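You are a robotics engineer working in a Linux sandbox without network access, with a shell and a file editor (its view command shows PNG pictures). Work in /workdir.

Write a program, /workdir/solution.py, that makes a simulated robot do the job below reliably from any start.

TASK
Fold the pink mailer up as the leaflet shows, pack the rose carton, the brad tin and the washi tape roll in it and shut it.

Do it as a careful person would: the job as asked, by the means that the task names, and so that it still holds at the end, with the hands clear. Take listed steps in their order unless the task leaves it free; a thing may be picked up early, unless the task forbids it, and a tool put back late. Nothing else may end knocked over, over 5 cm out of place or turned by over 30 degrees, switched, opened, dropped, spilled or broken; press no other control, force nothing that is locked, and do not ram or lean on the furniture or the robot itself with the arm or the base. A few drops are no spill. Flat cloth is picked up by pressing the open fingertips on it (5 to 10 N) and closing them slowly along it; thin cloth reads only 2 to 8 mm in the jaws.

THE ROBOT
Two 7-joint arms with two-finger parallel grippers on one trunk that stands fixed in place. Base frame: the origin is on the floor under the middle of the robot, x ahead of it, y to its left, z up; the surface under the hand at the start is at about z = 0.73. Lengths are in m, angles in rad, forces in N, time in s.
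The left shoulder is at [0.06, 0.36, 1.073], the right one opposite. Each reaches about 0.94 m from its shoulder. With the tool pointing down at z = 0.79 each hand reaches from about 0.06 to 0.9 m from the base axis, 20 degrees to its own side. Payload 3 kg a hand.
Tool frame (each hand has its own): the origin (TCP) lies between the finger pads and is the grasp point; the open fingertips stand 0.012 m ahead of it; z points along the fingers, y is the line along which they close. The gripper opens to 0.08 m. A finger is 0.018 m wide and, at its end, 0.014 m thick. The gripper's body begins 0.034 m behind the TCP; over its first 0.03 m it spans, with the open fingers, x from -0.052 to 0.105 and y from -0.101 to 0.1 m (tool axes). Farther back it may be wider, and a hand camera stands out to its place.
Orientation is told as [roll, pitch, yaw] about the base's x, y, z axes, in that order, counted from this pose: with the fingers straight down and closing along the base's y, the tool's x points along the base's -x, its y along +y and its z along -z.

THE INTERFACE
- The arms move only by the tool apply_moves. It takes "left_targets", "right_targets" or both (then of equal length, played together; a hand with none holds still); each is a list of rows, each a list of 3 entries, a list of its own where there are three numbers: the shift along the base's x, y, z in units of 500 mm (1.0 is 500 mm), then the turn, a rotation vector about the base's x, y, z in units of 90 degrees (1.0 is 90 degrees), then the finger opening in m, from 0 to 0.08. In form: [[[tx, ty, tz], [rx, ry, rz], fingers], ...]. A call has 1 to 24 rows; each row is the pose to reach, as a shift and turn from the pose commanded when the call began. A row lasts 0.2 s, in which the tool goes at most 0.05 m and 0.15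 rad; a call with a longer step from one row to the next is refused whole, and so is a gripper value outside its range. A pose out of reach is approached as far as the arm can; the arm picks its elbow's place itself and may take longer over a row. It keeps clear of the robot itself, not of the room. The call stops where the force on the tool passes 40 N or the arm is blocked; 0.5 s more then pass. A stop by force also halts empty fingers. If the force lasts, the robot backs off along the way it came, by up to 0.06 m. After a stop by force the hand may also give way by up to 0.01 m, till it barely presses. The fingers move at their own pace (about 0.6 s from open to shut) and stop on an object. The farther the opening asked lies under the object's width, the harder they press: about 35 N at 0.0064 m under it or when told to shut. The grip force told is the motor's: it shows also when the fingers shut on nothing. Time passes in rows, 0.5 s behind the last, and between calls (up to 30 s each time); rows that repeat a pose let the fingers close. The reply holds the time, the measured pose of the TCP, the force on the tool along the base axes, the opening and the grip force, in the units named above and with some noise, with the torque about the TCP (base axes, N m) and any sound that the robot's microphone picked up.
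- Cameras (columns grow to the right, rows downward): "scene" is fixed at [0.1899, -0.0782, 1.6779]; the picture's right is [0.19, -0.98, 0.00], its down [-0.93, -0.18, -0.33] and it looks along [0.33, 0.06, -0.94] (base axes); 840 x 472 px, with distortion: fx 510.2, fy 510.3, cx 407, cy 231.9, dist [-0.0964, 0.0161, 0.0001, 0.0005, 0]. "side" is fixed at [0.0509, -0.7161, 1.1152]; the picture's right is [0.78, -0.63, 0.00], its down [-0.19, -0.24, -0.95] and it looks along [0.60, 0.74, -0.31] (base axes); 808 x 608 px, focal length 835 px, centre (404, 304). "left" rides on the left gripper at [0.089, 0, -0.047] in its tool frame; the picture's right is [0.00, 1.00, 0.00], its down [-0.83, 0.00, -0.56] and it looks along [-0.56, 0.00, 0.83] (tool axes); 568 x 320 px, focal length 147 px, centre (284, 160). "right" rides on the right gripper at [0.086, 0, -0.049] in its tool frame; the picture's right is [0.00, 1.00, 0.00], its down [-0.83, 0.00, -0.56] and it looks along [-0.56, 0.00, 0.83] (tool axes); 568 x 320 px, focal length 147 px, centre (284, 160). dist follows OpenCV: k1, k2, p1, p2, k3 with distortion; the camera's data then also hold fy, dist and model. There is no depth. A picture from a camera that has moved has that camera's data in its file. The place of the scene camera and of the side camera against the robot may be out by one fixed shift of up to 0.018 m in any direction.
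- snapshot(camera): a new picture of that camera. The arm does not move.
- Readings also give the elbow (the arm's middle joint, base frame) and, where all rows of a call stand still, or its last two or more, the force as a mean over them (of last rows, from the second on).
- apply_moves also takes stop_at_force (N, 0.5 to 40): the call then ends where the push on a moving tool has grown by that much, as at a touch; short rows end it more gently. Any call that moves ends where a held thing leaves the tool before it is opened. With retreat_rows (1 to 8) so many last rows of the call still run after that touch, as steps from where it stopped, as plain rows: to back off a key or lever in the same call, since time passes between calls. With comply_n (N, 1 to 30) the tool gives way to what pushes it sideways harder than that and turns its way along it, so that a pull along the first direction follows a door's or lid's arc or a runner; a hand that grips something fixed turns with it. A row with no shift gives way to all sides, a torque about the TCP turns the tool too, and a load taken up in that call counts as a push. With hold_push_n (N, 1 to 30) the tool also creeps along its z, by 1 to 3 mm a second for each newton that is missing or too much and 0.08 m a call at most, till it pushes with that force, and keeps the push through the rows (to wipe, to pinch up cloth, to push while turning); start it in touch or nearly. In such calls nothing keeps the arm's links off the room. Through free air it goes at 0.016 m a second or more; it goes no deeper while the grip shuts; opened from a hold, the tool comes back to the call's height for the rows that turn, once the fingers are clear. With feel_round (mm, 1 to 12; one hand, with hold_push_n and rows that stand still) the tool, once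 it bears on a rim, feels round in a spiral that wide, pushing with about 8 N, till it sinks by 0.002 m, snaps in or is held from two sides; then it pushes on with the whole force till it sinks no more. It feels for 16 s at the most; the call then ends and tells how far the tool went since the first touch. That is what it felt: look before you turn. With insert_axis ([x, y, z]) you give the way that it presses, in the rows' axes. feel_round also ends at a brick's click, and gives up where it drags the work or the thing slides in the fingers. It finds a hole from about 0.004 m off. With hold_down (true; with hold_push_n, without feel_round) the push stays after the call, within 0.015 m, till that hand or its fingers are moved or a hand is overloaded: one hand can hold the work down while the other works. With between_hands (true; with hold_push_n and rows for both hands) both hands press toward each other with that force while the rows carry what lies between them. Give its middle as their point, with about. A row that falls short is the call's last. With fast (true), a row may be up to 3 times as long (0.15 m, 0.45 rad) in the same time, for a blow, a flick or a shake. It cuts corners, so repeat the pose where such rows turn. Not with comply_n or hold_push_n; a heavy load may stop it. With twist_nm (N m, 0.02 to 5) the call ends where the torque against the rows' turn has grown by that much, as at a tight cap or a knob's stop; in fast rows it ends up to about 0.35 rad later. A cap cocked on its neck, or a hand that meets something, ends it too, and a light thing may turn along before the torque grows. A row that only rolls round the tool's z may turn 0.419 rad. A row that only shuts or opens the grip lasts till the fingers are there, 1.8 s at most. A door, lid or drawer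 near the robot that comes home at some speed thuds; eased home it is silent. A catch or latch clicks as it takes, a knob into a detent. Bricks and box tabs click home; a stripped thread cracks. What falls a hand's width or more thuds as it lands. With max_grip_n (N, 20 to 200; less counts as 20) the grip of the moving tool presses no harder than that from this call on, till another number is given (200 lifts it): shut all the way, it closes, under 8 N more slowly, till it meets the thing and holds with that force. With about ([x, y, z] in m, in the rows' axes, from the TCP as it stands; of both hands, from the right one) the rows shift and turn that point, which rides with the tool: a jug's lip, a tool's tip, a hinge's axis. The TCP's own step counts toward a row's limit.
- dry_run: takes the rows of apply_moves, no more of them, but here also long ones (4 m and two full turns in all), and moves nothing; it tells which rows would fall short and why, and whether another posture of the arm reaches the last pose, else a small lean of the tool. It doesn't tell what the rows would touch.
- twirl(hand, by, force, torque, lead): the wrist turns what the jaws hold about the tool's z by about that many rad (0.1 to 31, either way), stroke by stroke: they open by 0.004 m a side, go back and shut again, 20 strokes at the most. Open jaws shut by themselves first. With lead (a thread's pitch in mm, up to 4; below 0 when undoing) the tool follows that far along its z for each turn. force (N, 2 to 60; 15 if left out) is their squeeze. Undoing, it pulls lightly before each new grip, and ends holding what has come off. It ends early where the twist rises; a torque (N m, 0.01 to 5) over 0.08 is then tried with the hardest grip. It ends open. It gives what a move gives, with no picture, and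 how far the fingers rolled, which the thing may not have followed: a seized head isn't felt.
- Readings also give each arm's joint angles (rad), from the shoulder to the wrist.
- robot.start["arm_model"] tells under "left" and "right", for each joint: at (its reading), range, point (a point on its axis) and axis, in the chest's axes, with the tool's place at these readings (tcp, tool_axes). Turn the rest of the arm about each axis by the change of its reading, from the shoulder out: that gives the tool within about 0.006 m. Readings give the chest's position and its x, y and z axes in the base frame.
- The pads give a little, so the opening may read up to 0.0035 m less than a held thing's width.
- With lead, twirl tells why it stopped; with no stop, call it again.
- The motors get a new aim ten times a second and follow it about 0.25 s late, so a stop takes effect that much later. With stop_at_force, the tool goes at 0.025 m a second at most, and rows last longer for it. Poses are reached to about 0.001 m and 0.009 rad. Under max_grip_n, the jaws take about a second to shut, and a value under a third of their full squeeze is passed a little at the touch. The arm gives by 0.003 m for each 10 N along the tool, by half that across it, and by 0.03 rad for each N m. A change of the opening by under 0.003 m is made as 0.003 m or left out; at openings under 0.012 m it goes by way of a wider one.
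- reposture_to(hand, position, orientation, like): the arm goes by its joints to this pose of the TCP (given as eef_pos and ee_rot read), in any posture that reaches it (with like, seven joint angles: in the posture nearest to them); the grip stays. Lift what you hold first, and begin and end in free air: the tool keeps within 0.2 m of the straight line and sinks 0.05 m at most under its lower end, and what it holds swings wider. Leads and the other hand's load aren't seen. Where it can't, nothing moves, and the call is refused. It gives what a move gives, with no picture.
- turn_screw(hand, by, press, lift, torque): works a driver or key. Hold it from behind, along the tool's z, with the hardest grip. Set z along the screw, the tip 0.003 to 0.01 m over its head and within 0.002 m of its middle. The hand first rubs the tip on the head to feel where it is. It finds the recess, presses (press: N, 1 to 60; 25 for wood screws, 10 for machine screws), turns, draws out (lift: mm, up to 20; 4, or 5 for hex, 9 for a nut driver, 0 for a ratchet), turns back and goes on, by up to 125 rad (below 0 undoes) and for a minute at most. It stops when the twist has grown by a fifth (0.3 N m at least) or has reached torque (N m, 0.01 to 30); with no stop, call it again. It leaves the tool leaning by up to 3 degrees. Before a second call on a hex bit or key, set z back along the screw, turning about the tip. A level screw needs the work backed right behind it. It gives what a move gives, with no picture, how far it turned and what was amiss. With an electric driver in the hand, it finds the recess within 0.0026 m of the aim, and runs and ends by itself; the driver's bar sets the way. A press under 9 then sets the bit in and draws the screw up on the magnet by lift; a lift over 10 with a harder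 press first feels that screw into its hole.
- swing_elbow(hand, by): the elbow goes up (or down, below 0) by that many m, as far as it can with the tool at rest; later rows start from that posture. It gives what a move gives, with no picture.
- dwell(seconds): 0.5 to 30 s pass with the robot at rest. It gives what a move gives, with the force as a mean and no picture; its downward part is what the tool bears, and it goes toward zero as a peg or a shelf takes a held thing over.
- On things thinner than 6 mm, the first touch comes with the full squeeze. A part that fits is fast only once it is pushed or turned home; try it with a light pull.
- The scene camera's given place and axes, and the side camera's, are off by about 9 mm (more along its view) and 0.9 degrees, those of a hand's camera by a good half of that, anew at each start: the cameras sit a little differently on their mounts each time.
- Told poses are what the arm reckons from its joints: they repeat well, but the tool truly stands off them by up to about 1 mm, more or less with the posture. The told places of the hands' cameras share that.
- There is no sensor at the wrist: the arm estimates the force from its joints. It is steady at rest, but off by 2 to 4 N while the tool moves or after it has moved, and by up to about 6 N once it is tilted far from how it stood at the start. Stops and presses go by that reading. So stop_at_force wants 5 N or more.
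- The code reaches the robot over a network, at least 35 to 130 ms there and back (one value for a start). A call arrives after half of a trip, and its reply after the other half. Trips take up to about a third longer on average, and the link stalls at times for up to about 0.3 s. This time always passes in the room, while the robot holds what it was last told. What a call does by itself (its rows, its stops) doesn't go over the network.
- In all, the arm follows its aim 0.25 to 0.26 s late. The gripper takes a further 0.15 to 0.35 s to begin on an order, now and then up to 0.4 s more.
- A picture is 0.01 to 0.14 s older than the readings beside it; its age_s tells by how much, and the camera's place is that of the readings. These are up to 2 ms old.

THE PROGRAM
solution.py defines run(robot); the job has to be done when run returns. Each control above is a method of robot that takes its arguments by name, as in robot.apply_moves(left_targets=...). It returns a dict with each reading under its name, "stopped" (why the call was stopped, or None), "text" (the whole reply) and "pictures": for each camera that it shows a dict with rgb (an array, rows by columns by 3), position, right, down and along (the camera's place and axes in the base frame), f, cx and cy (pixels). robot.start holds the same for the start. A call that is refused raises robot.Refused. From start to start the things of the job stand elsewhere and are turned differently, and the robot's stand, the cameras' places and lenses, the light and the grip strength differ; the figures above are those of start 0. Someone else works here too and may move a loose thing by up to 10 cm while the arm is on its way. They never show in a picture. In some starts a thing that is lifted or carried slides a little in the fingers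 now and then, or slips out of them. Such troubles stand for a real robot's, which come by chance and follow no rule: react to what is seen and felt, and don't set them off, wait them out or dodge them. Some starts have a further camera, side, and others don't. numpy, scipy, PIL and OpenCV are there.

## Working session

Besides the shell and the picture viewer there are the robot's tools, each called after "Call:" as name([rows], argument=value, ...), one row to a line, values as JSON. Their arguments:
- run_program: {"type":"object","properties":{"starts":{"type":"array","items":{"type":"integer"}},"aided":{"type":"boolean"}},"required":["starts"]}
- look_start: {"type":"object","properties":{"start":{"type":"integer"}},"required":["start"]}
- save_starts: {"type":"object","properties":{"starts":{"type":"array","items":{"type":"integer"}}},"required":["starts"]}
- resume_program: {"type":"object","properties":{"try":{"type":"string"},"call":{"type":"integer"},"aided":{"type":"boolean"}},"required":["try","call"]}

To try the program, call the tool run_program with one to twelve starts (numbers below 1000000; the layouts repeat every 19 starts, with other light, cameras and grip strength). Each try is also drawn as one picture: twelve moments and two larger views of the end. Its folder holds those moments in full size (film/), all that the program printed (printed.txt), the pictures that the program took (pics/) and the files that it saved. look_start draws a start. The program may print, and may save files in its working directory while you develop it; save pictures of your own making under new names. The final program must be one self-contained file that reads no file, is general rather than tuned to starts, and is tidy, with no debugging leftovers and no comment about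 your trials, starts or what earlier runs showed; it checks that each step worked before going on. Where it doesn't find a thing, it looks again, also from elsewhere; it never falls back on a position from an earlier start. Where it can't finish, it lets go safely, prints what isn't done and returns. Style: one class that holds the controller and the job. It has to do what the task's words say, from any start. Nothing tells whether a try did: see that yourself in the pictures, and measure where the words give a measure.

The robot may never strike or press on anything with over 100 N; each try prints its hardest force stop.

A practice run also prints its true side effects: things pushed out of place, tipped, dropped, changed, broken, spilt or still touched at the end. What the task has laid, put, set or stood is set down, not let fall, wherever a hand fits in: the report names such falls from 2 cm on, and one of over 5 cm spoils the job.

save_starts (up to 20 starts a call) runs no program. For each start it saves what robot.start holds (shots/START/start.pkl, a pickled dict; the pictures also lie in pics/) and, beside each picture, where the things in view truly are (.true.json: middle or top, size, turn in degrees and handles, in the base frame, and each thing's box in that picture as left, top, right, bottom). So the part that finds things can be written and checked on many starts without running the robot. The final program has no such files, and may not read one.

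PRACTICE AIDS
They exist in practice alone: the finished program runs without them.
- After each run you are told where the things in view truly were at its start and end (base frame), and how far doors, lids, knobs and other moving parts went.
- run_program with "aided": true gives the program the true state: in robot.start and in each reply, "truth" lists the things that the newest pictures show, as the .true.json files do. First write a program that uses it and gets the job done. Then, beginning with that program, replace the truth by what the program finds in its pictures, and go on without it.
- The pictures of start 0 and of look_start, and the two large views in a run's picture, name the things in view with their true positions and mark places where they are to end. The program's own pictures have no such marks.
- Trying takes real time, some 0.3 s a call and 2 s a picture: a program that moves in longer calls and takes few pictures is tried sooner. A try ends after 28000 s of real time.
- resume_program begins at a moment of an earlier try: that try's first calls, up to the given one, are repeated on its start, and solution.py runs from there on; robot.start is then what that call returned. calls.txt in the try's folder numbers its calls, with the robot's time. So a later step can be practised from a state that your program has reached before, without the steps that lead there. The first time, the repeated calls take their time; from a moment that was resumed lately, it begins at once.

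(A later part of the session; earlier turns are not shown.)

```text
truly, parts that move: pink mailer back wall turns from 90 (shut) to 0 (open) degrees: -0 at the start, -0.1 to 149.8 on the way, 90.5 at the end; pink mailer right outer wall turns from 90 (shut) to 0 (open) degrees: -0 at the start, -0.1 to 90.7 on the way, 89.5 at the end; pink mailer front wall turns from 90 (shut) to 0 (open) degrees: 0 at the start, -0.1 to 146.3 on the way, 89.7 at the end; pink mailer right back ear turns from 90 (shut) to 0 (open) degrees: 0 at the start, -12.1 to 115.2 on the way, 89.4 at the end; pink mailer left inner wall turns from 90 (shut) to 0 (open) degrees: -0 at the start, -0 to 109.7 on the way, 84.3 at the end; pink mailer right wall top turns from 90 (shut) to 0 (open) degrees: -0 at the start, -0 to 98.5 on the way, 86.6 at the end; pink mailer right front ear turns from 90 (shut) to 0 (open) degrees: -0 at the start, -25.5 to 115.3 on the way, 89.4 at the end; pink mailer left outer wall turns from 90 (shut) to 0 (open) degrees: -0 at the start, -0 to 90.5 on the way, 89.5 at the end
The mailer is folded, packed and shut.

start 23: the program ran to its end; ended at 429 s after 290 calls; force stops 1, the hardest at 40 N; side effects: none; picture: runs/066_start23/film.png
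truly, at the start (base frame, m): pink mailer middle [0.571, -0.229, 0.731], turned 133.0 degrees; rose carton middle [0.667, 0.041, 0.746], turned 173.0 degrees; pink mailer inside top [0.568, -0.231, 0.733], turned 133.0 degrees; brad tin middle [0.687, 0.129, 0.746], turned 167.0 degrees; washi tape roll middle [0.706, 0.217, 0.746], turned 167.0 degrees; pink mailer back wall middle [0.514, -0.282, 0.731], turned to -0.0 degrees (shut 90.0, open 0.0); pink mailer lid middle [0.459, -0.335, 0.731], turned to -0.0 degrees (shut 90.0, open 0.0); pink mailer right back ear middle [0.445, -0.207, 0.731], turned to 0.0 degrees (shut 90.0, open 0.0); pink mailer right lid wing middle [0.396, -0.269, 0.731], turned to 0.0 degrees (shut 90.0, open 0.0); pink mailer left back ear middle [0.586, -0.356, 0.731], turned to 0.0 degrees (shut 90.0, open 0.0); pink mailer left lid wing middle [0.521, -0.401, 0.731], turned to 0.0 degrees (shut 90.0, open 0.0); pink mailer right outer wall middle [0.496, -0.149, 0.731], turned to -0.0 degrees (shut 90.0, open 0.0); pink mailer tuck flap middle [0.406, -0.384, 0.731], turned to -0.0 degrees (shut 90.0, open 0.0); pink mailer left outer wall middle [0.647, -0.309, 0.731], turned to -0.0 degrees (shut 90.0, open 0.0); pink mailer right wall top middle [0.475, -0.127, 0.731], turned to -0.0 degrees (shut 90.0, open 0.0); pink mailer front wall middle [0.628, -0.175, 0.731], turned to 0.0 degrees (shut 90.0, open 0.0)
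truly, at the end (base frame, m): pink mailer middle [0.249, -0.166, 0.104], turned -8.0 degrees; rose carton middle [0.667, 0.041, 0.746], turned 173.0 degrees; pink mailer inside top [0.248, -0.171, 0.104], turned -8.0 degrees; brad tin middle [0.687, 0.129, 0.746], turned 167.0 degrees; washi tape roll middle [0.706, 0.217, 0.746], turned 167.0 degrees; small project board middle [0.687, 0.129, 0.733], turned 167.0 degrees
truly, parts that move: pink mailer back wall turns from 90 (shut) to 0 (open) degrees: -0 at the start, -0.1 to 65.5 on the way, 30 at the end; pink mailer lid turns from 90 (shut) to 0 (open) degrees: -0 at the start, -0 to 64.2 on the way, 22.2 at the end; pink mailer right back ear turns from 90 (shut) to 0 (open) degrees: 0 at the start, 0 to 0.3 on the way, 0.3 at the end; pink mailer right lid wing turns from 90 (shut) to 0 (open) degrees: 0 at the start, 0 to 0 on the way, 0 at the end; pink mailer left back ear turns from 90 (shut) to 0 (open) degrees: 0 at the start, 0 to 1.4 on the way, 1.2 at the end; pink mailer left lid wing turns from 90 (shut) to 0 (open) degrees: 0 at the start, -13.7 to 11 on the way, -4.9 at the end; pink mailer right outer wall turns from 90 (shut) to 0 (open) degrees: -0 at the start, -0.5 to 0.2 on the way, -0.5 at the end; pink mailer tuck flap turns from 90 (shut) to 0 (open) degrees: -0 at the start, -0.2 to 6.3 on the way, 1.1 at the end
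Not done: could not raise the back wall

start 26: the program ran to its end; ended at 398 s after 308 calls; force stops 5, the hardest at 51 N; side effects: none; picture: runs/066_start26/film.png
truly, at the start (base frame, m): pink mailer middle [0.542, -0.197, 0.731], turned -74.0 degrees; rose carton middle [0.576, 0.264, 0.746], turned 51.0 degrees; pink mailer inside top [0.545, -0.196, 0.733], turned -74.0 degrees; brad tin middle [0.64, 0.201, 0.746], turned 45.0 degrees; washi tape roll middle [0.704, 0.137, 0.746], turned 45.0 degrees; small project board middle [0.64, 0.201, 0.733], turned 45.0 degrees; pink mailer left outer wall middle [0.511, -0.091, 0.731], turned to -0.0 degrees (shut 90.0, open 0.0); pink mailer front wall middle [0.467, -0.219, 0.731], turned to 0.0 degrees (shut 90.0, open 0.0); pink mailer back wall middle [0.617, -0.175, 0.731], turned to -0.0 degrees (shut 90.0, open 0.0); pink mailer left front ear middle [0.44, -0.12, 0.731], turned to -0.0 degrees (shut 90.0, open 0.0); pink mailer left back ear middle [0.587, -0.078, 0.731], turned to 0.0 degrees (shut 90.0, open 0.0); pink mailer left wall top middle [0.503, -0.063, 0.731], turned to -0.0 degrees (shut 90.0, open 0.0); pink mailer left inner wall middle [0.495, -0.035, 0.731], turned to -0.0 degrees (shut 90.0, open 0.0); pink mailer right outer wall middle [0.572, -0.303, 0.731], turned to -0.0 degrees (shut 90.0, open 0.0); pink mailer right front ear middle [0.496, -0.317, 0.731], turned to -0.0 degrees (shut 90.0, open 0.0); pink mailer right back ear middle [0.644, -0.274, 0.731], turned to 0.0 degrees (shut 90.0, open 0.0)
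truly, at the end (base frame, m): pink mailer middle [0.496, -0.057, 0.731], turned -90.0 degrees; rose carton middle [0.576, 0.264, 0.746], turned 51.0 degrees; pink mailer inside top [0.5, -0.057, 0.733], turned -90.0 degrees; brad tin middle [0.64, 0.201, 0.746], turned 45.0 degrees; washi tape roll middle [0.704, 0.137, 0.746], turned 45.0 degrees; pink mailer left front ear middle [0.434, 0.044, 0.755], turned to -10.1 degrees (shut 90.0, open 0.0); pink mailer right inner wall middle [0.496, -0.226, 0.732], turned to 0.2 degrees (shut 90.0, open 0.0); pink mailer right back ear middle [0.57, -0.159, 0.742], turned to 0.1 degrees (shut 90.0, open 0.0); pink mailer right wall top middle [0.496, -0.197, 0.732], turned to -0.2 degrees (shut 90.0, open 0.0); pink mailer front wall middle [0.438, -0.058, 0.757], turned to 76.6 degrees (shut 90.0, open 0.0); pink mailer right lid wing middle [0.622, -0.148, 0.797], turned to 0.1 degrees (shut 90.0, open 0.0); pink mailer right outer wall middle [0.496, -0.167, 0.732], turned to 0.0 degrees (shut 90.0, open 0.0); pink mailer left outer wall middle [0.495, 0.053, 0.732], turned to 0.4 degrees (shut 90.0, open 0.0); pink mailer left wall top middle [0.495, 0.083, 0.732], turned to 0.1 degrees (shut 90.0, open 0.0); pink mailer left inner wall middle [0.495, 0.112, 0.732], turned to 0.1 degrees (shut 90.0, open 0.0); pink mailer right front ear middle [0.435, -0.159, 0.755], turned to -10.3 degrees (shut 90.0, open 0.0)
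truly, parts that move: pink mailer left outer wall turns from 90 (shut) to 0 (open) degrees: -0 at the start, -0 to 5 on the way, 0.4 at the end; pink mailer front wall turns from 90 (shut) to 0 (open) degrees: 0 at the start, 0 to 146.4 on the way, 76.6 at the end; pink mailer back wall turns from 90 (shut) to 0 (open) degrees: -0 at the start, -0 to 64.7 on the way, 25.2 at the end; pink mailer left front ear turns from 90 (shut) to 0 (open) degrees: -0 at the start, -25.9 to 0.7 on the way, -10.1 at the end; pink mailer left back ear turns from 90 (shut) to 0 (open) degrees: 0 at the start, 0 to 3.2 on the way, 1.1 at the end; pink mailer left wall top turns from 90 (shut) to 0 (open) degrees: -0 at the start, -0 to 0.1 on the way, 0.1 at the end; pink mailer left inner wall turns from 90 (shut) to 0 (open) degrees: -0 at the start, -0 to 0.1 on the way, 0.1 at the end; pink mailer right outer wall turns from 90 (shut) to 0 (open) degrees: -0 at the start, -0 to 0.7 on the way, 0 at the end
Not done: could not fold the right ears in

start 27: the program ran to its end; ended at 400 s after 301 calls; force stops 1, the hardest at 40 N; side effects: none; picture: runs/066_start27/film.png
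truly, at the start (base frame, m): pink mailer middle [0.42, -0.229, 0.731], turned -39.0 degrees; rose carton middle [0.389, 0.141, 0.746], turned 92.0 degrees; pink mailer inside top [0.422, -0.226, 0.733], turned -39.0 degrees; brad tin middle [0.479, 0.134, 0.746], turned 86.0 degrees; washi tape roll middle [0.568, 0.127, 0.746], turned 86.0 degrees; small project board middle [0.479, 0.134, 0.733], turned 86.0 degrees; pink mailer right outer wall middle [0.506, -0.298, 0.731], turned to -0.0 degrees (shut 90.0, open 0.0); pink mailer right wall top middle [0.529, -0.317, 0.731], turned to -0.0 degrees (shut 90.0, open 0.0); pink mailer right inner wall middle [0.551, -0.335, 0.731], turned to -0.0 degrees (shut 90.0, open 0.0); pink mailer right front ear middle [0.452, -0.353, 0.731], turned to -0.0 degrees (shut 90.0, open 0.0); pink mailer right back ear middle [0.548, -0.234, 0.731], turned to 0.0 degrees (shut 90.0, open 0.0); pink mailer front wall middle [0.371, -0.29, 0.731], turned to 0.0 degrees (shut 90.0, open 0.0); pink mailer back wall middle [0.469, -0.169, 0.731], turned to -0.0 degrees (shut 90.0, open 0.0); pink mailer tuck flap middle [0.562, -0.053, 0.731], turned to -0.0 degrees (shut 90.0, open 0.0); pink mailer right lid wing middle [0.588, -0.166, 0.731], turned to 0.0 degrees (shut 90.0, open 0.0); pink mailer left lid wing middle [0.446, -0.051, 0.731], turned to 0.0 degrees (shut 90.0, open 0.0)
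truly, at the end (base frame, m): pink mailer middle [0.438, -0.132, 0.731], turned -165.0 degrees; rose carton middle [0.389, 0.141, 0.746], turned 92.0 degrees; pink mailer inside top [0.439, -0.136, 0.733], turned -165.0 degrees; brad tin middle [0.479, 0.134, 0.746], turned 86.0 degrees; washi tape roll middle [0.568, 0.127, 0.746], turned 86.0 degrees; pink mailer tuck flap middle [0.468, -0.244, 0.875], turned to -1.3 degrees (shut 90.0, open 0.0); pink mailer left front ear middle [0.52, -0.046, 0.755], turned to -7.9 degrees (shut 90.0, open 0.0); pink mailer front wall middle [0.423, -0.075, 0.757], turned to 73.3 degrees (shut 90.0, open 0.0); pink mailer left outer wall middle [0.544, -0.104, 0.732], turned to 0.3 degrees (shut 90.0, open 0.0); pink mailer left wall top middle [0.573, -0.096, 0.732], turned to 0.0 degrees (shut 90.0, open 0.0); pink mailer right lid wing middle [0.378, -0.258, 0.804], turned to 0.1 degrees (shut 90.0, open 0.0); pink mailer lid middle [0.466, -0.235, 0.804], turned to 57.5 degrees (shut 90.0, open 0.0); pink mailer left inner wall middle [0.601, -0.088, 0.732], turned to 0.0 degrees (shut 90.0, open 0.0); small project board middle [0.479, 0.134, 0.733], turned 86.0 degrees; pink mailer left lid wing middle [0.552, -0.208, 0.805], turned to 11.1 degrees (shut 90.0, open 0.0); pink mailer left back ear middle [0.556, -0.177, 0.743], turned to 1.4 degrees (shut 90.0, open 0.0)
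truly, parts that move: pink mailer right outer wall turns from 90 (shut) to 0 (open) degrees: -0 at the start, -0 to 0.5 on the way, 0.1 at the end; pink mailer right wall top turns from 90 (shut) to 0 (open) degrees: -0 at the start, -0 to 0.1 on the way, 0.1 at the end; pink mailer right inner wall turns from 90 (shut) to 0 (open) degrees: -0 at the start, -0 to -0 on the way, 0 at the end; pink mailer right front ear turns from 90 (shut) to 0 (open) degrees: -0 at the start, -27.9 to 0.1 on the way, -11.8 at the end; pink mailer right back ear turns from 90 (shut) to 0 (open) degrees: 0 at the start, 0 to 0.3 on the way, 0.3 at the end; pink mailer front wall turns from 90 (shut) to 0 (open) degrees: 0 at the start, 0 to 147.1 on the way, 73.3 at the end; pink mailer back wall turns from 90 (shut) to 0 (open) degrees: -0 at the start, -0 to 59.7 on the way, 25.1 at the end; pink mailer tuck flap turns from 90 (shut) to 0 (open) degrees: -0 at the start, -1.9 to 6.8 on the way, -1.3 at the end
Not done: could not fold the right ears in

start 30: the program ran to its end; ended at 594 s after 437 calls; force stops 6, the hardest at 60 N; side effects: none; picture: runs/066_start30/film.png
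truly, at the start (base frame, m): pink mailer middle [0.486, -0.184, 0.731], turned 154.0 degrees; rose carton middle [0.538, 0.083, 0.746], turned -136.0 degrees; pink mailer inside top [0.484, -0.188, 0.733], turned 154.0 degrees; brad tin middle [0.483, 0.155, 0.746], turned -142.0 degrees; washi tape roll middle [0.428, 0.226, 0.746], turned -142.0 degrees; pink mailer back wall middle [0.452, -0.255, 0.731], turned to -0.0 degrees (shut 90.0, open 0.0); small project board middle [0.483, 0.155, 0.733], turned -142.0 degrees; pink mailer left back ear middle [0.545, -0.297, 0.731], turned to 0.0 degrees (shut 90.0, open 0.0); pink mailer left outer wall middle [0.585, -0.232, 0.731], turned to -0.0 degrees (shut 90.0, open 0.0); pink mailer front wall middle [0.52, -0.114, 0.731], turned to 0.0 degrees (shut 90.0, open 0.0); pink mailer lid middle [0.419, -0.323, 0.731], turned to -0.0 degrees (shut 90.0, open 0.0); pink mailer left wall top middle [0.612, -0.245, 0.731], turned to -0.0 degrees (shut 90.0, open 0.0); pink mailer right back ear middle [0.361, -0.209, 0.731], turned to 0.0 degrees (shut 90.0, open 0.0); pink mailer right outer wall middle [0.387, -0.137, 0.731], turned to -0.0 degrees (shut 90.0, open 0.0); pink mailer left front ear middle [0.611, -0.159, 0.731], turned to -0.0 degrees (shut 90.0, open 0.0); pink mailer left lid wing middle [0.501, -0.363, 0.731], turned to 0.0 degrees (shut 90.0, open 0.0)
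truly, at the end (base frame, m): pink mailer middle [0.496, -0.168, 0.731], turned -92.0 degrees; rose carton middle [0.52, 0.082, 0.746], turned -141.0 degrees; pink mailer inside top [0.5, -0.168, 0.733], turned -92.0 degrees; brad tin middle [0.471, 0.157, 0.746], turned -147.0 degrees; washi tape roll middle [0.421, 0.232, 0.746], turned -147.0 degrees; pink mailer right inner wall middle [0.492, -0.267, 0.799], turned to 23.4 degrees (shut 90.0, open 0.0); pink mailer left front ear middle [0.464, -0.085, 0.761], turned to 84.3 degrees (shut 90.0, open 0.0); pink mailer right wall top middle [0.491, -0.284, 0.776], turned to 56.1 degrees (shut 90.0, open 0.0); pink mailer left wall top middle [0.501, -0.04, 0.766], turned to 1.0 degrees (shut 90.0, open 0.0); pink mailer left outer wall middle [0.5, -0.064, 0.748], turned to 38.0 degrees (shut 90.0, open 0.0); pink mailer right outer wall middle [0.492, -0.268, 0.752], turned to 50.4 degrees (shut 90.0, open 0.0); pink mailer right front ear middle [0.458, -0.248, 0.761], turned to 87.6 degrees (shut 90.0, open 0.0); pink mailer front wall middle [0.439, -0.166, 0.757], turned to 77.2 degrees (shut 90.0, open 0.0); pink mailer left inner wall middle [0.502, -0.018, 0.785], turned to 1.0 degrees (shut 90.0, open 0.0); pink mailer right back ear middle [0.53, -0.254, 0.761], turned to 78.9 degrees (shut 90.0, open 0.0); pink mailer left back ear middle [0.536, -0.087, 0.762], turned to 82.4 degrees (shut 90.0, open 0.0)
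truly, parts that move: pink mailer back wall turns from 90 (shut) to 0 (open) degrees: -0 at the start, -0.1 to 150.1 on the way, 74.8 at the end; pink mailer left back ear turns from 90 (shut) to 0 (open) degrees: 0 at the start, -29.5 to 112.9 on the way, 82.4 at the end; pink mailer left outer wall turns from 90 (shut) to 0 (open) degrees: -0 at the start, -0 to 59.5 on the way, 38 at the end; pink mailer front wall turns from 90 (shut) to 0 (open) degrees: 0 at the start, 0 to 146.8 on the way, 77.2 at the end; pink mailer lid turns from 90 (shut) to 0 (open) degrees: -0 at the start, -66.6 to 46.5 on the way, -47.7 at the end; pink mailer left wall top turns from 90 (shut) to 0 (open) degrees: -0 at the start, -0 to 7.6 on the way, 1 at the end; pink mailer right back ear turns from 90 (shut) to 0 (open) degrees: 0 at the start, -13.8 to 113.9 on the way, 78.9 at the end; pink mailer right outer wall turns from 90 (shut) to 0 (open) degrees: -0 at the start, -0 to 90.8 on the way, 50.4 at the end
Not done: could not roll the right wall in

start 31: the program ran to its end; ended at 74 s after 68 calls; force stops 0; side effects: none; picture: runs/066_start31/film.png
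truly, at the start (base frame, m): pink mailer middle [0.421, -0.175, 0.731], turned -114.0 degrees; rose carton middle [0.578, 0.179, 0.746], turned -94.0 degrees; pink mailer inside top [0.425, -0.177, 0.733], turned -114.0 degrees; brad tin middle [0.489, 0.194, 0.746], turned -100.0 degrees; washi tape roll middle [0.4, 0.209, 0.746], turned -100.0 degrees; pink mailer left lid wing middle [0.6, -0.154, 0.731], turned to 0.0 degrees (shut 90.0, open 0.0); pink mailer lid middle [0.563, -0.237, 0.731], turned to -0.0 degrees (shut 90.0, open 0.0); pink mailer tuck flap middle [0.629, -0.266, 0.731], turned to -0.0 degrees (shut 90.0, open 0.0); pink mailer left back ear middle [0.532, -0.112, 0.731], turned to 0.0 degrees (shut 90.0, open 0.0); pink mailer back wall middle [0.493, -0.206, 0.731], turned to -0.0 degrees (shut 90.0, open 0.0); small project board middle [0.489, 0.194, 0.733], turned -100.0 degrees; pink mailer right lid wing middle [0.527, -0.321, 0.731], turned to 0.0 degrees (shut 90.0, open 0.0); pink mailer left outer wall middle [0.465, -0.074, 0.731], turned to -0.0 degrees (shut 90.0, open 0.0); pink mailer left wall top middle [0.477, -0.047, 0.731], turned to -0.0 degrees (shut 90.0, open 0.0); pink mailer right back ear middle [0.45, -0.299, 0.731], turned to 0.0 degrees (shut 90.0, open 0.0); pink mailer left inner wall middle [0.489, -0.02, 0.731], turned to -0.0 degrees (shut 90.0, open 0.0)
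truly, at the end (base frame, m): pink mailer middle [0.421, -0.175, 0.731], turned -114.0 degrees; rose carton middle [0.578, 0.179, 0.746], turned -94.0 degrees; pink mailer inside top [0.425, -0.177, 0.733], turned -114.0 degrees; brad tin middle [0.489, 0.194, 0.746], turned -100.0 degrees; washi tape roll middle [0.4, 0.209, 0.746], turned -100.0 degrees; pink mailer right lid wing middle [0.527, -0.321, 0.731], turned to 0.0 degrees (shut 90.0, open 0.0); pink mailer left inner wall middle [0.489, -0.02, 0.731], turned to -0.0 degrees (shut 90.0, open 0.0); pink mailer left wall top middle [0.477, -0.047, 0.731], turned to -0.0 degrees (shut 90.0, open 0.0); pink mailer left outer wall middle [0.465, -0.074, 0.731], turned to -0.0 degrees (shut 90.0, open 0.0); pink mailer right back ear middle [0.45, -0.299, 0.731], turned to 0.0 degrees (shut 90.0, open 0.0); pink mailer left back ear middle [0.532, -0.112, 0.731], turned to 0.0 degrees (shut 90.0, open 0.0); pink mailer lid middle [0.563, -0.237, 0.731], turned to -0.0 degrees (shut 90.0, open 0.0); pink mailer left front ear middle [0.392, -0.051, 0.731], turned to -0.0 degrees (shut 90.0, open 0.0); pink mailer tuck flap middle [0.629, -0.266, 0.731], turned to -0.0 degrees (shut 90.0, open 0.0); pink mailer back wall middle [0.493, -0.206, 0.731], turned to -0.0 degrees (shut 90.0, open 0.0); pink mailer left lid wing middle [0.6, -0.154, 0.731], turned to 0.0 degrees (shut 90.0, open 0.0)
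truly, parts that move: pink mailer left lid wing turns from 90 (shut) to 0 (open) degrees: 0 at the start, 0 to 0 on the way, 0 at the end; pink mailer lid turns from 90 (shut) to 0 (open) degrees: -0 at the start, -0 to -0 on the way, -0 at the end; pink mailer tuck flap turns from 90 (shut) to 0 (open) degrees: -0 at the start, -0 to -0 on the way, -0 at the end; pink mailer left back ear turns from 90 (shut) to 0 (open) degrees: 0 at the start, 0 to 0 on the way, 0 at the end; pink mailer back wall turns from 90 (shut) to 0 (open) degrees: -0 at the start, -0 to -0 on the way, -0 at the end; pink mailer right lid wing turns from 90 (shut) to 0 (open) degrees: 0 at the start, 0 to 0 on the way, 0 at the end; pink mailer left outer wall turns from 90 (shut) to 0 (open) degrees: -0 at the start, -0 to -0 on the way, -0 at the end; pink mailer left wall top turns from 90 (shut) to 0 (open) degrees: -0 at the start, -0 to -0 on the way, -0 at the end
Not done: the flat mailer was not found

start 35: the program ran to its end; ended at 717 s after 572 calls; force stops 2, the hardest at 40 N; side effects: none; picture: runs/066_start35/film.png
truly, at the start (base frame, m): pink mailer middle [0.371, -0.011, 0.731], turned -91.0 degrees; rose carton middle [0.585, 0.293, 0.746], turned -90.0 degrees; pink mailer inside top [0.375, -0.012, 0.733], turned -91.0 degrees; brad tin middle [0.495, 0.302, 0.746], turned -96.0 degrees; washi tape roll middle [0.406, 0.311, 0.746], turned -96.0 degrees; mailer leaflet middle [0.797, 0.062, 0.863], turned -85.0 degrees; pink mailer tuck flap middle [0.598, -0.015, 0.731], turned to -0.0 degrees (shut 90.0, open 0.0); pink mailer lid middle [0.525, -0.014, 0.731], turned to -0.0 degrees (shut 90.0, open 0.0); small project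 board middle [0.495, 0.302, 0.733], turned -96.0 degrees; pink mailer right lid wing middle [0.525, -0.105, 0.731], turned to 0.0 degrees (shut 90.0, open 0.0); pink mailer left lid wing middle [0.528, 0.077, 0.731], turned to 0.0 degrees (shut 90.0, open 0.0); pink mailer back wall middle [0.449, -0.013, 0.731], turned to -0.0 degrees (shut 90.0, open 0.0); pink mailer right back ear middle [0.446, -0.115, 0.731], turned to 0.0 degrees (shut 90.0, open 0.0); pink mailer left back ear middle [0.449, 0.089, 0.731], turned to 0.0 degrees (shut 90.0, open 0.0); pink mailer left inner wall middle [0.374, 0.157, 0.731], turned to -0.0 degrees (shut 90.0, open 0.0); pink mailer left wall top middle [0.373, 0.128, 0.731], turned to -0.0 degrees (shut 90.0, open 0.0)
truly, at the end (base frame, m): pink mailer middle [0.501, -0.015, 0.765], turned -97.0 degrees; rose carton middle [0.585, 0.293, 0.746], turned -90.0 degrees; pink mailer inside top [0.505, -0.015, 0.764], turned -97.0 degrees; brad tin middle [0.495, 0.302, 0.746], turned -96.0 degrees; washi tape roll middle [0.406, 0.311, 0.746], turned -96.0 degrees; pink mailer left front ear middle [0.505, 0.073, 0.805], turned to 70.8 degrees (shut 90.0, open 0.0); pink mailer left inner wall middle [0.533, 0.149, 0.78], turned to -0.3 degrees (shut 90.0, open 0.0); pink mailer left wall top middle [0.525, 0.122, 0.775], turned to -0.6 degrees (shut 90.0, open 0.0); pink mailer front wall middle [0.479, -0.012, 0.82], turned to 88.0 degrees (shut 90.0, open 0.0); pink mailer left outer wall middle [0.517, 0.093, 0.77], turned to 13.4 degrees (shut 90.0, open 0.0); pink mailer left back ear middle [0.55, 0.063, 0.764], turned to 81.4 degrees (shut 90.0, open 0.0); pink mailer right wall top middle [0.526, -0.099, 0.805],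 turned to 82.8 degrees (shut 90.0, open 0.0); pink mailer right front ear middle [0.486, -0.094, 0.805], turned to 89.4 degrees (shut 90.0, open 0.0); pink mailer right outer wall middle [0.508, -0.1, 0.785], turned to 89.5 degrees (shut 90.0, open 0.0); pink mailer right inner wall middle [0.51, -0.093, 0.786], turned to 96.3 degrees (shut 90.0, open 0.0); pink mailer left lid wing middle [0.636, 0.061, 0.77], turned to -1.4 degrees (shut 90.0, open 0.0)
truly, parts that move: pink mailer tuck flap turns from 90 (shut) to 0 (open) degrees: -0 at the start, -0 to 5.6 on the way, 1.2 at the end; pink mailer lid turns from 90 (shut) to 0 (open) degrees: -0 at the start, -67.6 to 47.5 on the way, -46.5 at the end; pink mailer right lid wing turns from 90 (shut) to 0 (open) degrees: 0 at the start, 0 to 0.1 on the way, -0 at the end; pink mailer left lid wing turns from 90 (shut) to 0 (open) degrees: 0 at the start, -2.9 to 1.1 on the way, -1.4 at the end; pink mailer back wall turns from 90 (shut) to 0 (open) degrees: -0 at the start, -0 to 150.2 on the way, 88.3 at the end; pink mailer right back ear turns from 90 (shut) to 0 (open) degrees: 0 at the start, -14.8 to 115.1 on the way, 89.4 at the end; pink mailer left back ear turns from 90 (shut) to 0 (open) degrees: 0 at the start, -30.4 to 112.7 on the way, 81.4 at the end; pink mailer left inner wall turns from 90 (shut) to 0 (open) degrees: -0 at the start, -0.3 to 6.5 on the way, -0.3 at the end
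Not done: could not roll the right wall in

start 37: the program ran to its end; ended at 928 s after 815 calls; force stops 1, the hardest at 40 N; side effects: none; picture: runs/066_start37/film.png
truly, at the start (base frame, m): pink mailer middle [0.526, -0.192, 0.731], turned -74.0 degrees; rose carton middle [0.469, 0.194, 0.746], turned 71.0 degrees; pink mailer inside top [0.53, -0.191, 0.733], turned -74.0 degrees; brad tin middle [0.551, 0.156, 0.746], turned 65.0 degrees; washi tape roll middle [0.632, 0.118, 0.746], turned 65.0 degrees; small project board middle [0.551, 0.156, 0.733], turned 65.0 degrees; pink mailer front wall middle [0.451, -0.214, 0.731], turned to 0.0 degrees (shut 90.0, open 0.0); pink mailer right outer wall middle [0.556, -0.298, 0.731], turned to -0.0 degrees (shut 90.0, open 0.0); pink mailer back wall middle [0.601, -0.17, 0.731], turned to -0.0 degrees (shut 90.0, open 0.0); pink mailer right front ear middle [0.48, -0.311, 0.731], turned to -0.0 degrees (shut 90.0, open 0.0); pink mailer right wall top middle [0.564, -0.326, 0.731], turned to -0.0 degrees (shut 90.0, open 0.0); pink mailer right back ear middle [0.628, -0.269, 0.731], turned to 0.0 degrees (shut 90.0, open 0.0); pink mailer left outer wall middle [0.495, -0.086, 0.731], turned to -0.0 degrees (shut 90.0, open 0.0); pink mailer left front ear middle [0.424, -0.115, 0.731], turned to -0.0 degrees (shut 90.0, open 0.0); pink mailer right inner wall middle [0.572, -0.354, 0.731], turned to -0.0 degrees (shut 90.0, open 0.0); pink mailer left back ear middle [0.571, -0.073, 0.731], turned to 0.0 degrees (shut 90.0, open 0.0)
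truly, at the end (base frame, m): pink mailer middle [0.487, -0.229, 0.731], turned -89.0 degrees; rose carton middle [0.469, 0.194, 0.746], turned 71.0 degrees; pink mailer inside top [0.491, -0.229, 0.733], turned -89.0 degrees; brad tin middle [0.551, 0.156, 0.746], turned 65.0 degrees; washi tape roll middle [0.632, 0.118, 0.746], turned 65.0 degrees; pink mailer right wall top middle [0.488, -0.309, 0.785], turned to 88.7 degrees (shut 90.0, open 0.0); pink mailer right front ear middle [0.459, -0.31, 0.757], turned to 89.4 degrees (shut 90.0, open 0.0); pink mailer right inner wall middle [0.488, -0.305, 0.759], turned to 90.5 degrees (shut 90.0, open 0.0); pink mailer right outer wall middle [0.489, -0.312, 0.758], turned to 89.4 degrees (shut 90.0, open 0.0); pink mailer front wall middle [0.435, -0.23, 0.758], turned to 88.4 degrees (shut 90.0, open 0.0); pink mailer left front ear middle [0.455, -0.149, 0.757], turned to 87.5 degrees (shut 90.0, open 0.0); pink mailer right back ear middle [0.518, -0.308, 0.757], turned to 89.4 degrees (shut 90.0, open 0.0); pink mailer left lid wing middle [0.574, -0.136, 0.82], turned to -1.3 degrees (shut 90.0, open 0.0); pink mailer left back ear middle [0.515, -0.143, 0.757], turned to 76.3 degrees (shut 90.0, open 0.0); pink mailer left outer wall middle [0.485, -0.12, 0.737], turned to 12.7 degrees (shut 90.0, open 0.0); pink mailer left wall top middle [0.484, -0.09, 0.744], turned to -0.3 degrees (shut 90.0, open 0.0)
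truly, parts that move: pink mailer front wall turns from 90 (shut) to 0 (open) degrees: 0 at the start, -0.1 to 146.3 on the way, 88.4 at the end; pink mailer right outer wall turns from 90 (shut) to 0 (open) degrees: -0 at the start, -0 to 90.7 on the way, 89.4 at the end; pink mailer back wall turns from 90 (shut) to 0 (open) degrees: -0 at the start, -0 to 149.6 on the way, 89.3 at the end; pink mailer right front ear turns from 90 (shut) to 0 (open) degrees: -0 at the start, -25.6 to 113.7 on the way, 89.4 at the end; pink mailer right wall top turns from 90 (shut) to 0 (open) degrees: -0 at the start, -0 to 99.1 on the way, 88.7 at the end; pink mailer right back ear turns from 90 (shut) to 0 (open) degrees: 0 at the start, -11.5 to 112.4 on the way, 89.4 at the end; pink mailer left outer wall turns from 90 (shut) to 0 (open) degrees: -0 at the start, -0 to 59.7 on the way, 12.7 at the end; pink mailer left front ear turns from 90 (shut) to 0 (open) degrees: -0 at the start, -25.6 to 114.7 on the way, 87.5 at the end
Not done: could not roll the left wall in
```

```bash
cd /workdir; for s in 23 26 27; do echo "=== $s"; sed -n '/raise the back wall/,$p' runs/066_start$s/log.txt | cut -c1-230 | head -32; done; echo === 31; cat runs/066_start31/log.txt
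```

```text
=== 23
== #82 t=112 raise the back wall
  #89 t=118 raise_back 0.1s q=0.90  [ 521. -216. -179.]  moved [0.4 0.2 0.6] err [-0.1 -1.1 -0.6] |  | 
  #121 t=156 raise_back 0.2s q=0.93  [ 521. -216. -179.]  moved [ 0.1 -2.9  0.6] err [ 0.4 -2.2 -0.6] |  | 
raise the back wall: the jaws did not close on the card
   peek trouble #133 [-1.4  2.2  0.6] 0 fro 76.4 lid 60.8 LFear -10.4 Lwin 10.9 RFear -10.4 [-3.  6. 19.] [  8. -13.  19.] l z17.1 o79.7 g0 r z89.2 o0.0 g18
  #143 t=193 recover 0.3s q=0.94  [ 502. -192. -174.]  moved [-19.4  26.2   5.6] err [ 0.7 -0.8 -0.5] | fro 76 bac 3 lid 33 LFear -10 RFear -10 | 
  #150 t=200 raise_back 0.1s q=0.89  [ 502. -192. -174.]  moved [-0.7  0.8  0.5] err [ 0.8 -1.3 -0.6] |  | 
raise the back wall: the jaws did not close on the card
   peek trouble #170 [-0.8  1.3 -0.4] 0 fro 76.2 lid 63.8 LFear -10.4 Lwin 9.5 RFear -10.4 [-4.  7. 20.] [ 10. -12.  20.] l z17.3 o79.7 g0 r z89.2 o0.0 g20
  #180 t=248 recover 0.3s q=0.95  [ 479. -168. -169.]  moved [-23.8  25.3   5.6] err [ 0.2 -0.1  0.1] | fro 76 bac 4 lid 34 LFear -10 RFear -10 | 
  #187 t=256 raise_back 0.1s q=0.85  [ 479. -168. -169.]  moved [-0.2  0.1 -0.1] err [ 0.6 -0.3  0.1] |  | 
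   #202 force [22. 27.] [raise_back:962 pinch:784]
raise the back wall: the jaws did not close on the card
   peek trouble #205 [-1.6  1.3 -0.1] 0 fro 76.1 lid 63.9 LFear -10.4 Lwin 10.5 RFear -10.4 [-4.  5. 20.] [ 11. -12.  21.] l z17.2 o79.7 g0 r z89.4 o0.0 g20
  #215 t=303 recover 0.3s q=0.95  [ 460. -149. -165.]  moved [-19.6  19.3   3.9] err [ 0.7 -0.5 -0. ] | fro 76 bac 4 lid 35 LFear -10 RFear -10 | 
  #222 t=311 raise_back 0.1s q=0.87  [ 460. -149. -165.]  moved [-0.7  0.5  0. ] err [ 1.  -0.5 -0.2] |  | 
raise the back wall: the jaws did not close on the card
   peek trouble #241 [-3.   0.5  0.2] 0 fro 76.0 lid 64.2 LFear -10.4 Lwin 9.4 RFear -10.4 [-6.  5. 19.] [ 10. -11.  20.] l z17.1 o79.7 g0 r z89.3 o0.0 g20
  #251 t=359 recover 0.3s q=0.95  [ 427. -127. -157.]  moved [-34.   22.5   8.2] err [ 0.6 -0.7 -0.6] | fro 76 bac 4 lid 35 LFear -10 Lwin 1 | 
  #258 t=367 raise_back 0.1s q=0.83  [ 427. -127. -157.]  moved [-0.6  0.7  0.6] err [ 0.6 -0.6 -0.7] |  | 
   #275 STOP stopped in row 11 (left hand): the force on the tool passed its limit at 40 N (the readings are from after the stop); the commanded pose is now the me [raise_back:963]
raise the back wall: stopped in row 11 (left hand): the force on the tool passed its limit at 40 N (the readings are from after the stop); the commanded pose is now the measured one
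   peek trouble #278 [-31.6  30.6  15.7] 5 fro 75.1 bac 38.9 lid 17.4 Lwin -13.4 RFear -10.3 [-2.  0.  3.] [ 5. -3. -0.] l z18.3 o79.6 g0 r z102.7 o2.9 g26
   #280 heard: thud
  #288 t=423 recover 1.6s q=0.00 FAILED [ 249. -166.   -8.] tilt 148 moved [-178.6  -38.4  149.7] err [ 178.6   38.4 -149.7] |  | 
raise the back wall: the mailer is not seen as expected
Not done: could not raise the back wall
=== 26
== #99 t=141 raise the back wall
  #106 t=148 raise_back 0.1s q=0.88  [ 485. -130. -180.]  moved [-0.3 -0.3 -0.3] err [-0.7 -0.4  0.2] |  | 
  #135 t=184 raise_back 0.2s q=0.90  [ 485. -131. -180.]  moved [ 0.8 -3.6 -0.2] err [ 0.3 -1.1  0.2] |  | 
  #160 t=241 raise_back 1.2s q=0.66  [ 473.  -97. -174.]  moved [-12.3  35.1   5.8] err [ 1.1 -1.4  0.6] | bac 26 lid 32 | fro 76-5 bac 26+36 lid 32-63 LBear 1-14 RBear 0-15
== #160 t=241 fold the right ears in
  #165 t=247 hold_front 1.1s q=0.48 FAILED [ 473.  -97. -174.]  moved [-1.1  1.4 -0.6] err [ 1.1 -1.4  0.6] | fro 76 | fro 76-5 bac 26+36 lid 32-63 LBear 1-14
fold the right ears in: the mailer is not seen as expected
   peek trouble #168 [-1.1  1.4 -0.6] 0 fro 76.2 bac 25.5 lid 32.4 LFear -10.2 Lwin -3.3 [ 0.  1. -3.] [-1.  0.  0.] l z120.9 o39.6 g0 r z200.1 o79.6 g0
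  #177 t=260 recover 0.3s q=0.80  [ 473.  -97. -174.]  moved [-1.1  1.4 -0.6] err [ 0.8 -0.2  0.4] | fro 76 bac 26 lid 32 LFear -10 LBear 1 RFear -10 RBear 0 | fro 76-4 bac 26+7 lid 32-13 LFear -10+5 LBear 1-7 RBear 0-13
  #182 t=265 hold_front 0.1s q=0.73  [ 473.  -97. -174.]  moved [-0.8  0.2 -0.4] err [1.4 0.7 0.4] | fro 76 | 
  #190 t=275 carry 0.1s q=0.90  [495. -61. -90.]  moved [ 0. -1.  0.] err [-0.1  0.7  0. ] |  | 
   #193 STOP stopped in row 8 (right hand): the force on the tool passed its limit at 42 N (the readings are from after the stop); the commanded pose is now the me [fold_ears:999]
fold the right ears in: stopped in row 8 (right hand): the force on the tool passed its limit at 42 N (the readings are from after the stop); the commanded pose is now the measured one
   peek trouble #196 [ 0.1 -0.7 -0. ] 0 fro 88.0 LFear -10.2 RFear -10.3 [ 0.  3. -1.] [ 1. -2.  2.] l z44.5 o2.8 g28 r z17.4 o59.6 g0
  #206 t=292 recover 0.2s q=0.93  [495. -61. -90.]  moved [ 0.1 -0.7 -0. ] err [ 1.1  0.9 -0.2] | LFear -10 RFear -10 | 
  #211 t=296 hold_front 0.1s q=0.82  [495. -61. -90.]  moved [-1.1 -0.9  0.2] err [ 0.2  0.5 -0.1] | fro 77 | 
  #218 t=302 carry 0.1s q=0.90  [495. -61. -90.]  moved [-0.2 -0.5  0.1] err [-0.   1.4  0.4] |  | 
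   #221 STOP stopped in row 10 (right hand): the force on the tool passed its limit at 51 N (the readings are from after the stop); the commanded pose is now the m [fold_ears:999]
fold the right ears in: stopped in row 10 (right hand): the force on the tool passed its limit at 51 N (the readings are from after the stop); the commanded pose is now the measured one
   peek trouble #224 [ 1.   1.6 -0.4] 0 fro 88.0 LFear -10.2 RFear -10.3 [ 0.  5. -1.] [ 0. -0.  4.] l z44.2 o2.8 g28 r z16.6 o59.6 g0
  #234 t=320 recover 0.2s q=0.93  [495. -58. -90.]  moved [ 0.   1.6 -0.4] err [0.9 1.  0.3] | LFear -10 RFear -10 | 
  #239 t=324 hold_front 0.1s q=0.83  [495. -58. -90.]  moved [-0.9 -1.  -0.3] err [0.  0.7 0.4] | fro 77 | 
  #246 t=331 carry 0.1s q=0.90  [495. -58. -90.]  moved [-0.  -0.7 -0.4] err [-0.3  1.   0.6] |  | 
   #249 STOP stopped in row 10 (right hand): the force on the tool passed its limit at 49 N (the readings are from after the stop); the commanded pose is now the m [fold_ears:999]
fold the right ears in: stopped in row 10 (right hand): the force on the tool passed its limit at 49 N (the readings are from after the stop); the commanded pose is now the measured one
   peek trouble #252 [ 0.3 -0.  -0.6] 0 fro 87.9 LFear -10.1 RFear -10.3 [ 1.  1. -2.] [ 1. -0.  2.] l z44.5 o2.8 g28 r z16.4 o59.6 g0
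  #262 t=348 recover 0.3s q=0.92  [495. -55. -90.]  moved [ 0.3  2.  -0.6] err [0.8 0.5 0.4] | LFear -10 RFear -10 | 
  #267 t=352 hold_front 0.2s q=0.84  [495. -55. -90.]  moved [-0.8 -0.5 -0.4] err [0.  0.2 0.6] | fro 77 | 
  #275 t=359 carry 0.1s q=0.90  [495. -60. -90.]  moved [ 0.  0. -0.] err [-0.5  0.7  0.4] |  | 
   #278 STOP stopped in row 8 (right hand): the force on the tool passed its limit at 40 N (the readings are from after the stop); the commanded pose is now the me [fold_ears:999]
fold the right ears in: stopped in row 8 (right hand): the force on the tool passed its limit at 40 N (the readings are from after the stop); the commanded pose is now the measured one
   peek trouble #281 [ 0.5 -0.7 -0.4] 0 fro 87.9 LFear -10.1 RFear -10.3 [ 1.  1. -1.] [0. 0. 0.] l z44.5 o2.8 g28 r z17.6 o59.6 g0
=== 27
== #146 t=194 raise the back wall
  #153 t=201 raise_back 0.1s q=0.86  [ 486. -132. -179.]  moved [1.1 0.4 0.6] err [-1.  -1.  -0.7] |  | 
  #183 t=237 raise_back 0.2s q=0.89  [ 486. -132. -180.]  moved [ 1.1 -2.  -0.3] err [-1.2 -2.4  0.4] |  | 
   #194 STOP stopped in row 12 (right hand): the held thing left the tool; the commanded pose is now the measured one [raise_back:963]
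  #209 t=293 raise_back 1.2s q=0.57  [ 438. -132. -165.]  moved [-46.8   2.4  14.6] err [-0.  -2.3 -0.2] | bac 25 lid 58 | fro 73-5 bac 25+46 lid 58-94 LBear 1-15 Lwin 11-11 RBear 0-14
== #209 t=293 fold the right ears in
  #214 t=298 hold_front 1.1s q=0.37 FAILED [ 438. -132. -165.]  moved [0.  2.3 0.2] err [-0.  -2.3 -0.2] | fro 73 | fro 73-5 lid 58-94 LBear 1-15 Lwin 11-11
fold the right ears in: the mailer is not seen as expected
   peek trouble #217 [0.  2.3 0.2] 0 fro 73.3 lid 57.5 LFear -7.9 Lwin 11.1 [ 2.  1. -2.] [-0.  1.  0.] l z119.3 o39.9 g0 r z200.2 o80.0 g0
  #226 t=311 recover 1.5s q=0.59  [ 438. -132. -165.]  moved [0.  2.3 0.2] err [-0.4 -2.8 -0.1] | fro 73 bac 25 lid 58 LFear -8 LBear 1 RFear -12 RBear 0 | fro 73-6 bac 25+45 lid 58-66 LBear 1-29 Lwin 11-11 RBear 0-19
  #231 t=317 hold_front 1.1s q=0.39 FAILED [ 438. -132. -165.]  moved [0.4 2.8 0.1] err [-0.4 -2.8 -0.1] | fro 73 | fro 73-6 lid 58-66 LBear 1-29 Lwin 11-11
fold the right ears in: the mailer is not seen as expected
   peek trouble #234 [0.4 2.8 0.1] 0 fro 73.3 lid 57.5 LFear -7.9 Lwin 11.1 [2. 0. 0.] [-0. -0. -0.] l z118.5 o39.9 g0 r z200.0 o80.0 g0
  #243 t=330 recover 1.5s q=0.60  [ 438. -132. -165.]  moved [0.4 2.8 0.1] err [-0.3 -2.7 -0.2] | fro 73 bac 25 lid 58 LFear -8 LBear 1 RFear -12 RBear 0 | fro 73-6 bac 25+41 lid 58-61 LBear 1-27 Lwin 11-11 RBear 0-19
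  #248 t=336 hold_front 1.1s q=0.40 FAILED [ 438. -132. -165.]  moved [0.3 2.7 0.2] err [-0.3 -2.7 -0.2] | fro 73 | fro 73-6 lid 58-61 LBear 1-27 Lwin 11-11
fold the right ears in: the mailer is not seen as expected
   peek trouble #251 [0.3 2.7 0.2] 0 fro 73.3 lid 57.5 LFear -7.9 Lwin 11.1 [ 0. -0. -2.] [-0.  1.  0.] l z117.6 o39.9 g0 r z199.4 o80.0 g0
  #260 t=349 recover 1.4s q=0.61  [ 438. -132. -165.]  moved [0.3 2.7 0.2] err [-0.6 -2.4 -0.3] | fro 73 bac 25 lid 58 LFear -8 LBear 1 RFear -12 RBear 0 | fro 73-6 bac 25+37 lid 58-56 LBear 1-25 Lwin 11-11 RBear 0-19
  #265 t=356 hold_front 1.1s q=0.39 FAILED [ 438. -132. -165.]  moved [0.6 2.4 0.3] err [-0.6 -2.4 -0.3] | fro 73 | fro 73-6 lid 58-56 LBear 1-25 Lwin 11-11
fold the right ears in: the mailer is not seen as expected
   peek trouble #268 [0.6 2.4 0.3] 0 fro 73.3 lid 57.5 LFear -7.9 Lwin 11.1 [-0.  1. -2.] [-0.  0.  0.] l z118.4 o39.9 g0 r z200.0 o80.0 g0
  #277 t=369 recover 1.5s q=0.61  [ 438. -132. -165.]  moved [0.6 2.4 0.3] err [-0.4 -2.4 -0.2] | fro 73 bac 25 lid 58 LFear -8 LBear 1 RFear -12 RBear 0 | fro 73-6 bac 25+36 lid 58-54 LBear 1-24 Lwin 11-11 RBear 0-21
  #282 t=375 hold_front 1.1s q=0.40 FAILED [ 438. -132. -165.]  moved [0.4 2.4 0.2] err [-0.4 -2.4 -0.2] | fro 73 | fro 73-6 lid 58-54 LBear 1-24 Lwin 11-11
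fold the right ears in: the mailer is not seen as expected
   peek trouble #285 [0.4 2.4 0.2] 0 fro 73.3 lid 57.5 LFear -7.9 Lwin 11.1 [ 1.  0. -1.] [-0.  1.  1.] l z118.2 o39.9 g0 r z200.7 o80.0 g0
  #294 t=387 recover 1.5s q=0.61  [ 438. -132. -165.]  moved [0.4 2.4 0.2] err [-0.4 -2.5 -0.3] | fro 73 bac 25 lid 58 LFear -8 LBear 1 RFear -12 RBear 0 | fro 73-6 bac 25+36 lid 58-54 LBear 1-24 Lwin 11-11 RBear 0-20
  #299 t=394 hold_front 1.1s q=0.38 FAILED [ 438. -132. -165.]  moved [0.4 2.5 0.3] err [-0.4 -2.5 -0.3] | fro 73 | fro 73-6 lid 58-54 LBear 1-24 Lwin 11-11
fold the right ears in: the mailer is not seen as expected
Not done: could not fold the right ears in
=== 31
   #9 LIMIT right j4 0.07 [find_blank:1534 find_blank:642]
   #25 LIMIT right j4 0.11 [find_blank:1534 find_blank:642]
   #57 LIMIT right j4 0.11 [find_blank:1534 find_blank:642]
found [ 422.  -174.4 -113.8] q=0.64 3s [ 421. -175. -114.] {'left': [4.9, -0.3, -5.0, -0.2, -0.1, -0.2], 'right': [2.7, -1.9, 3.0, -0.6, 0.3, 0.4], 'scene': [9.9, -0.4, 29.7, -0.1, -0.3, 0.0]} None
Not done: the flat mailer was not found
```

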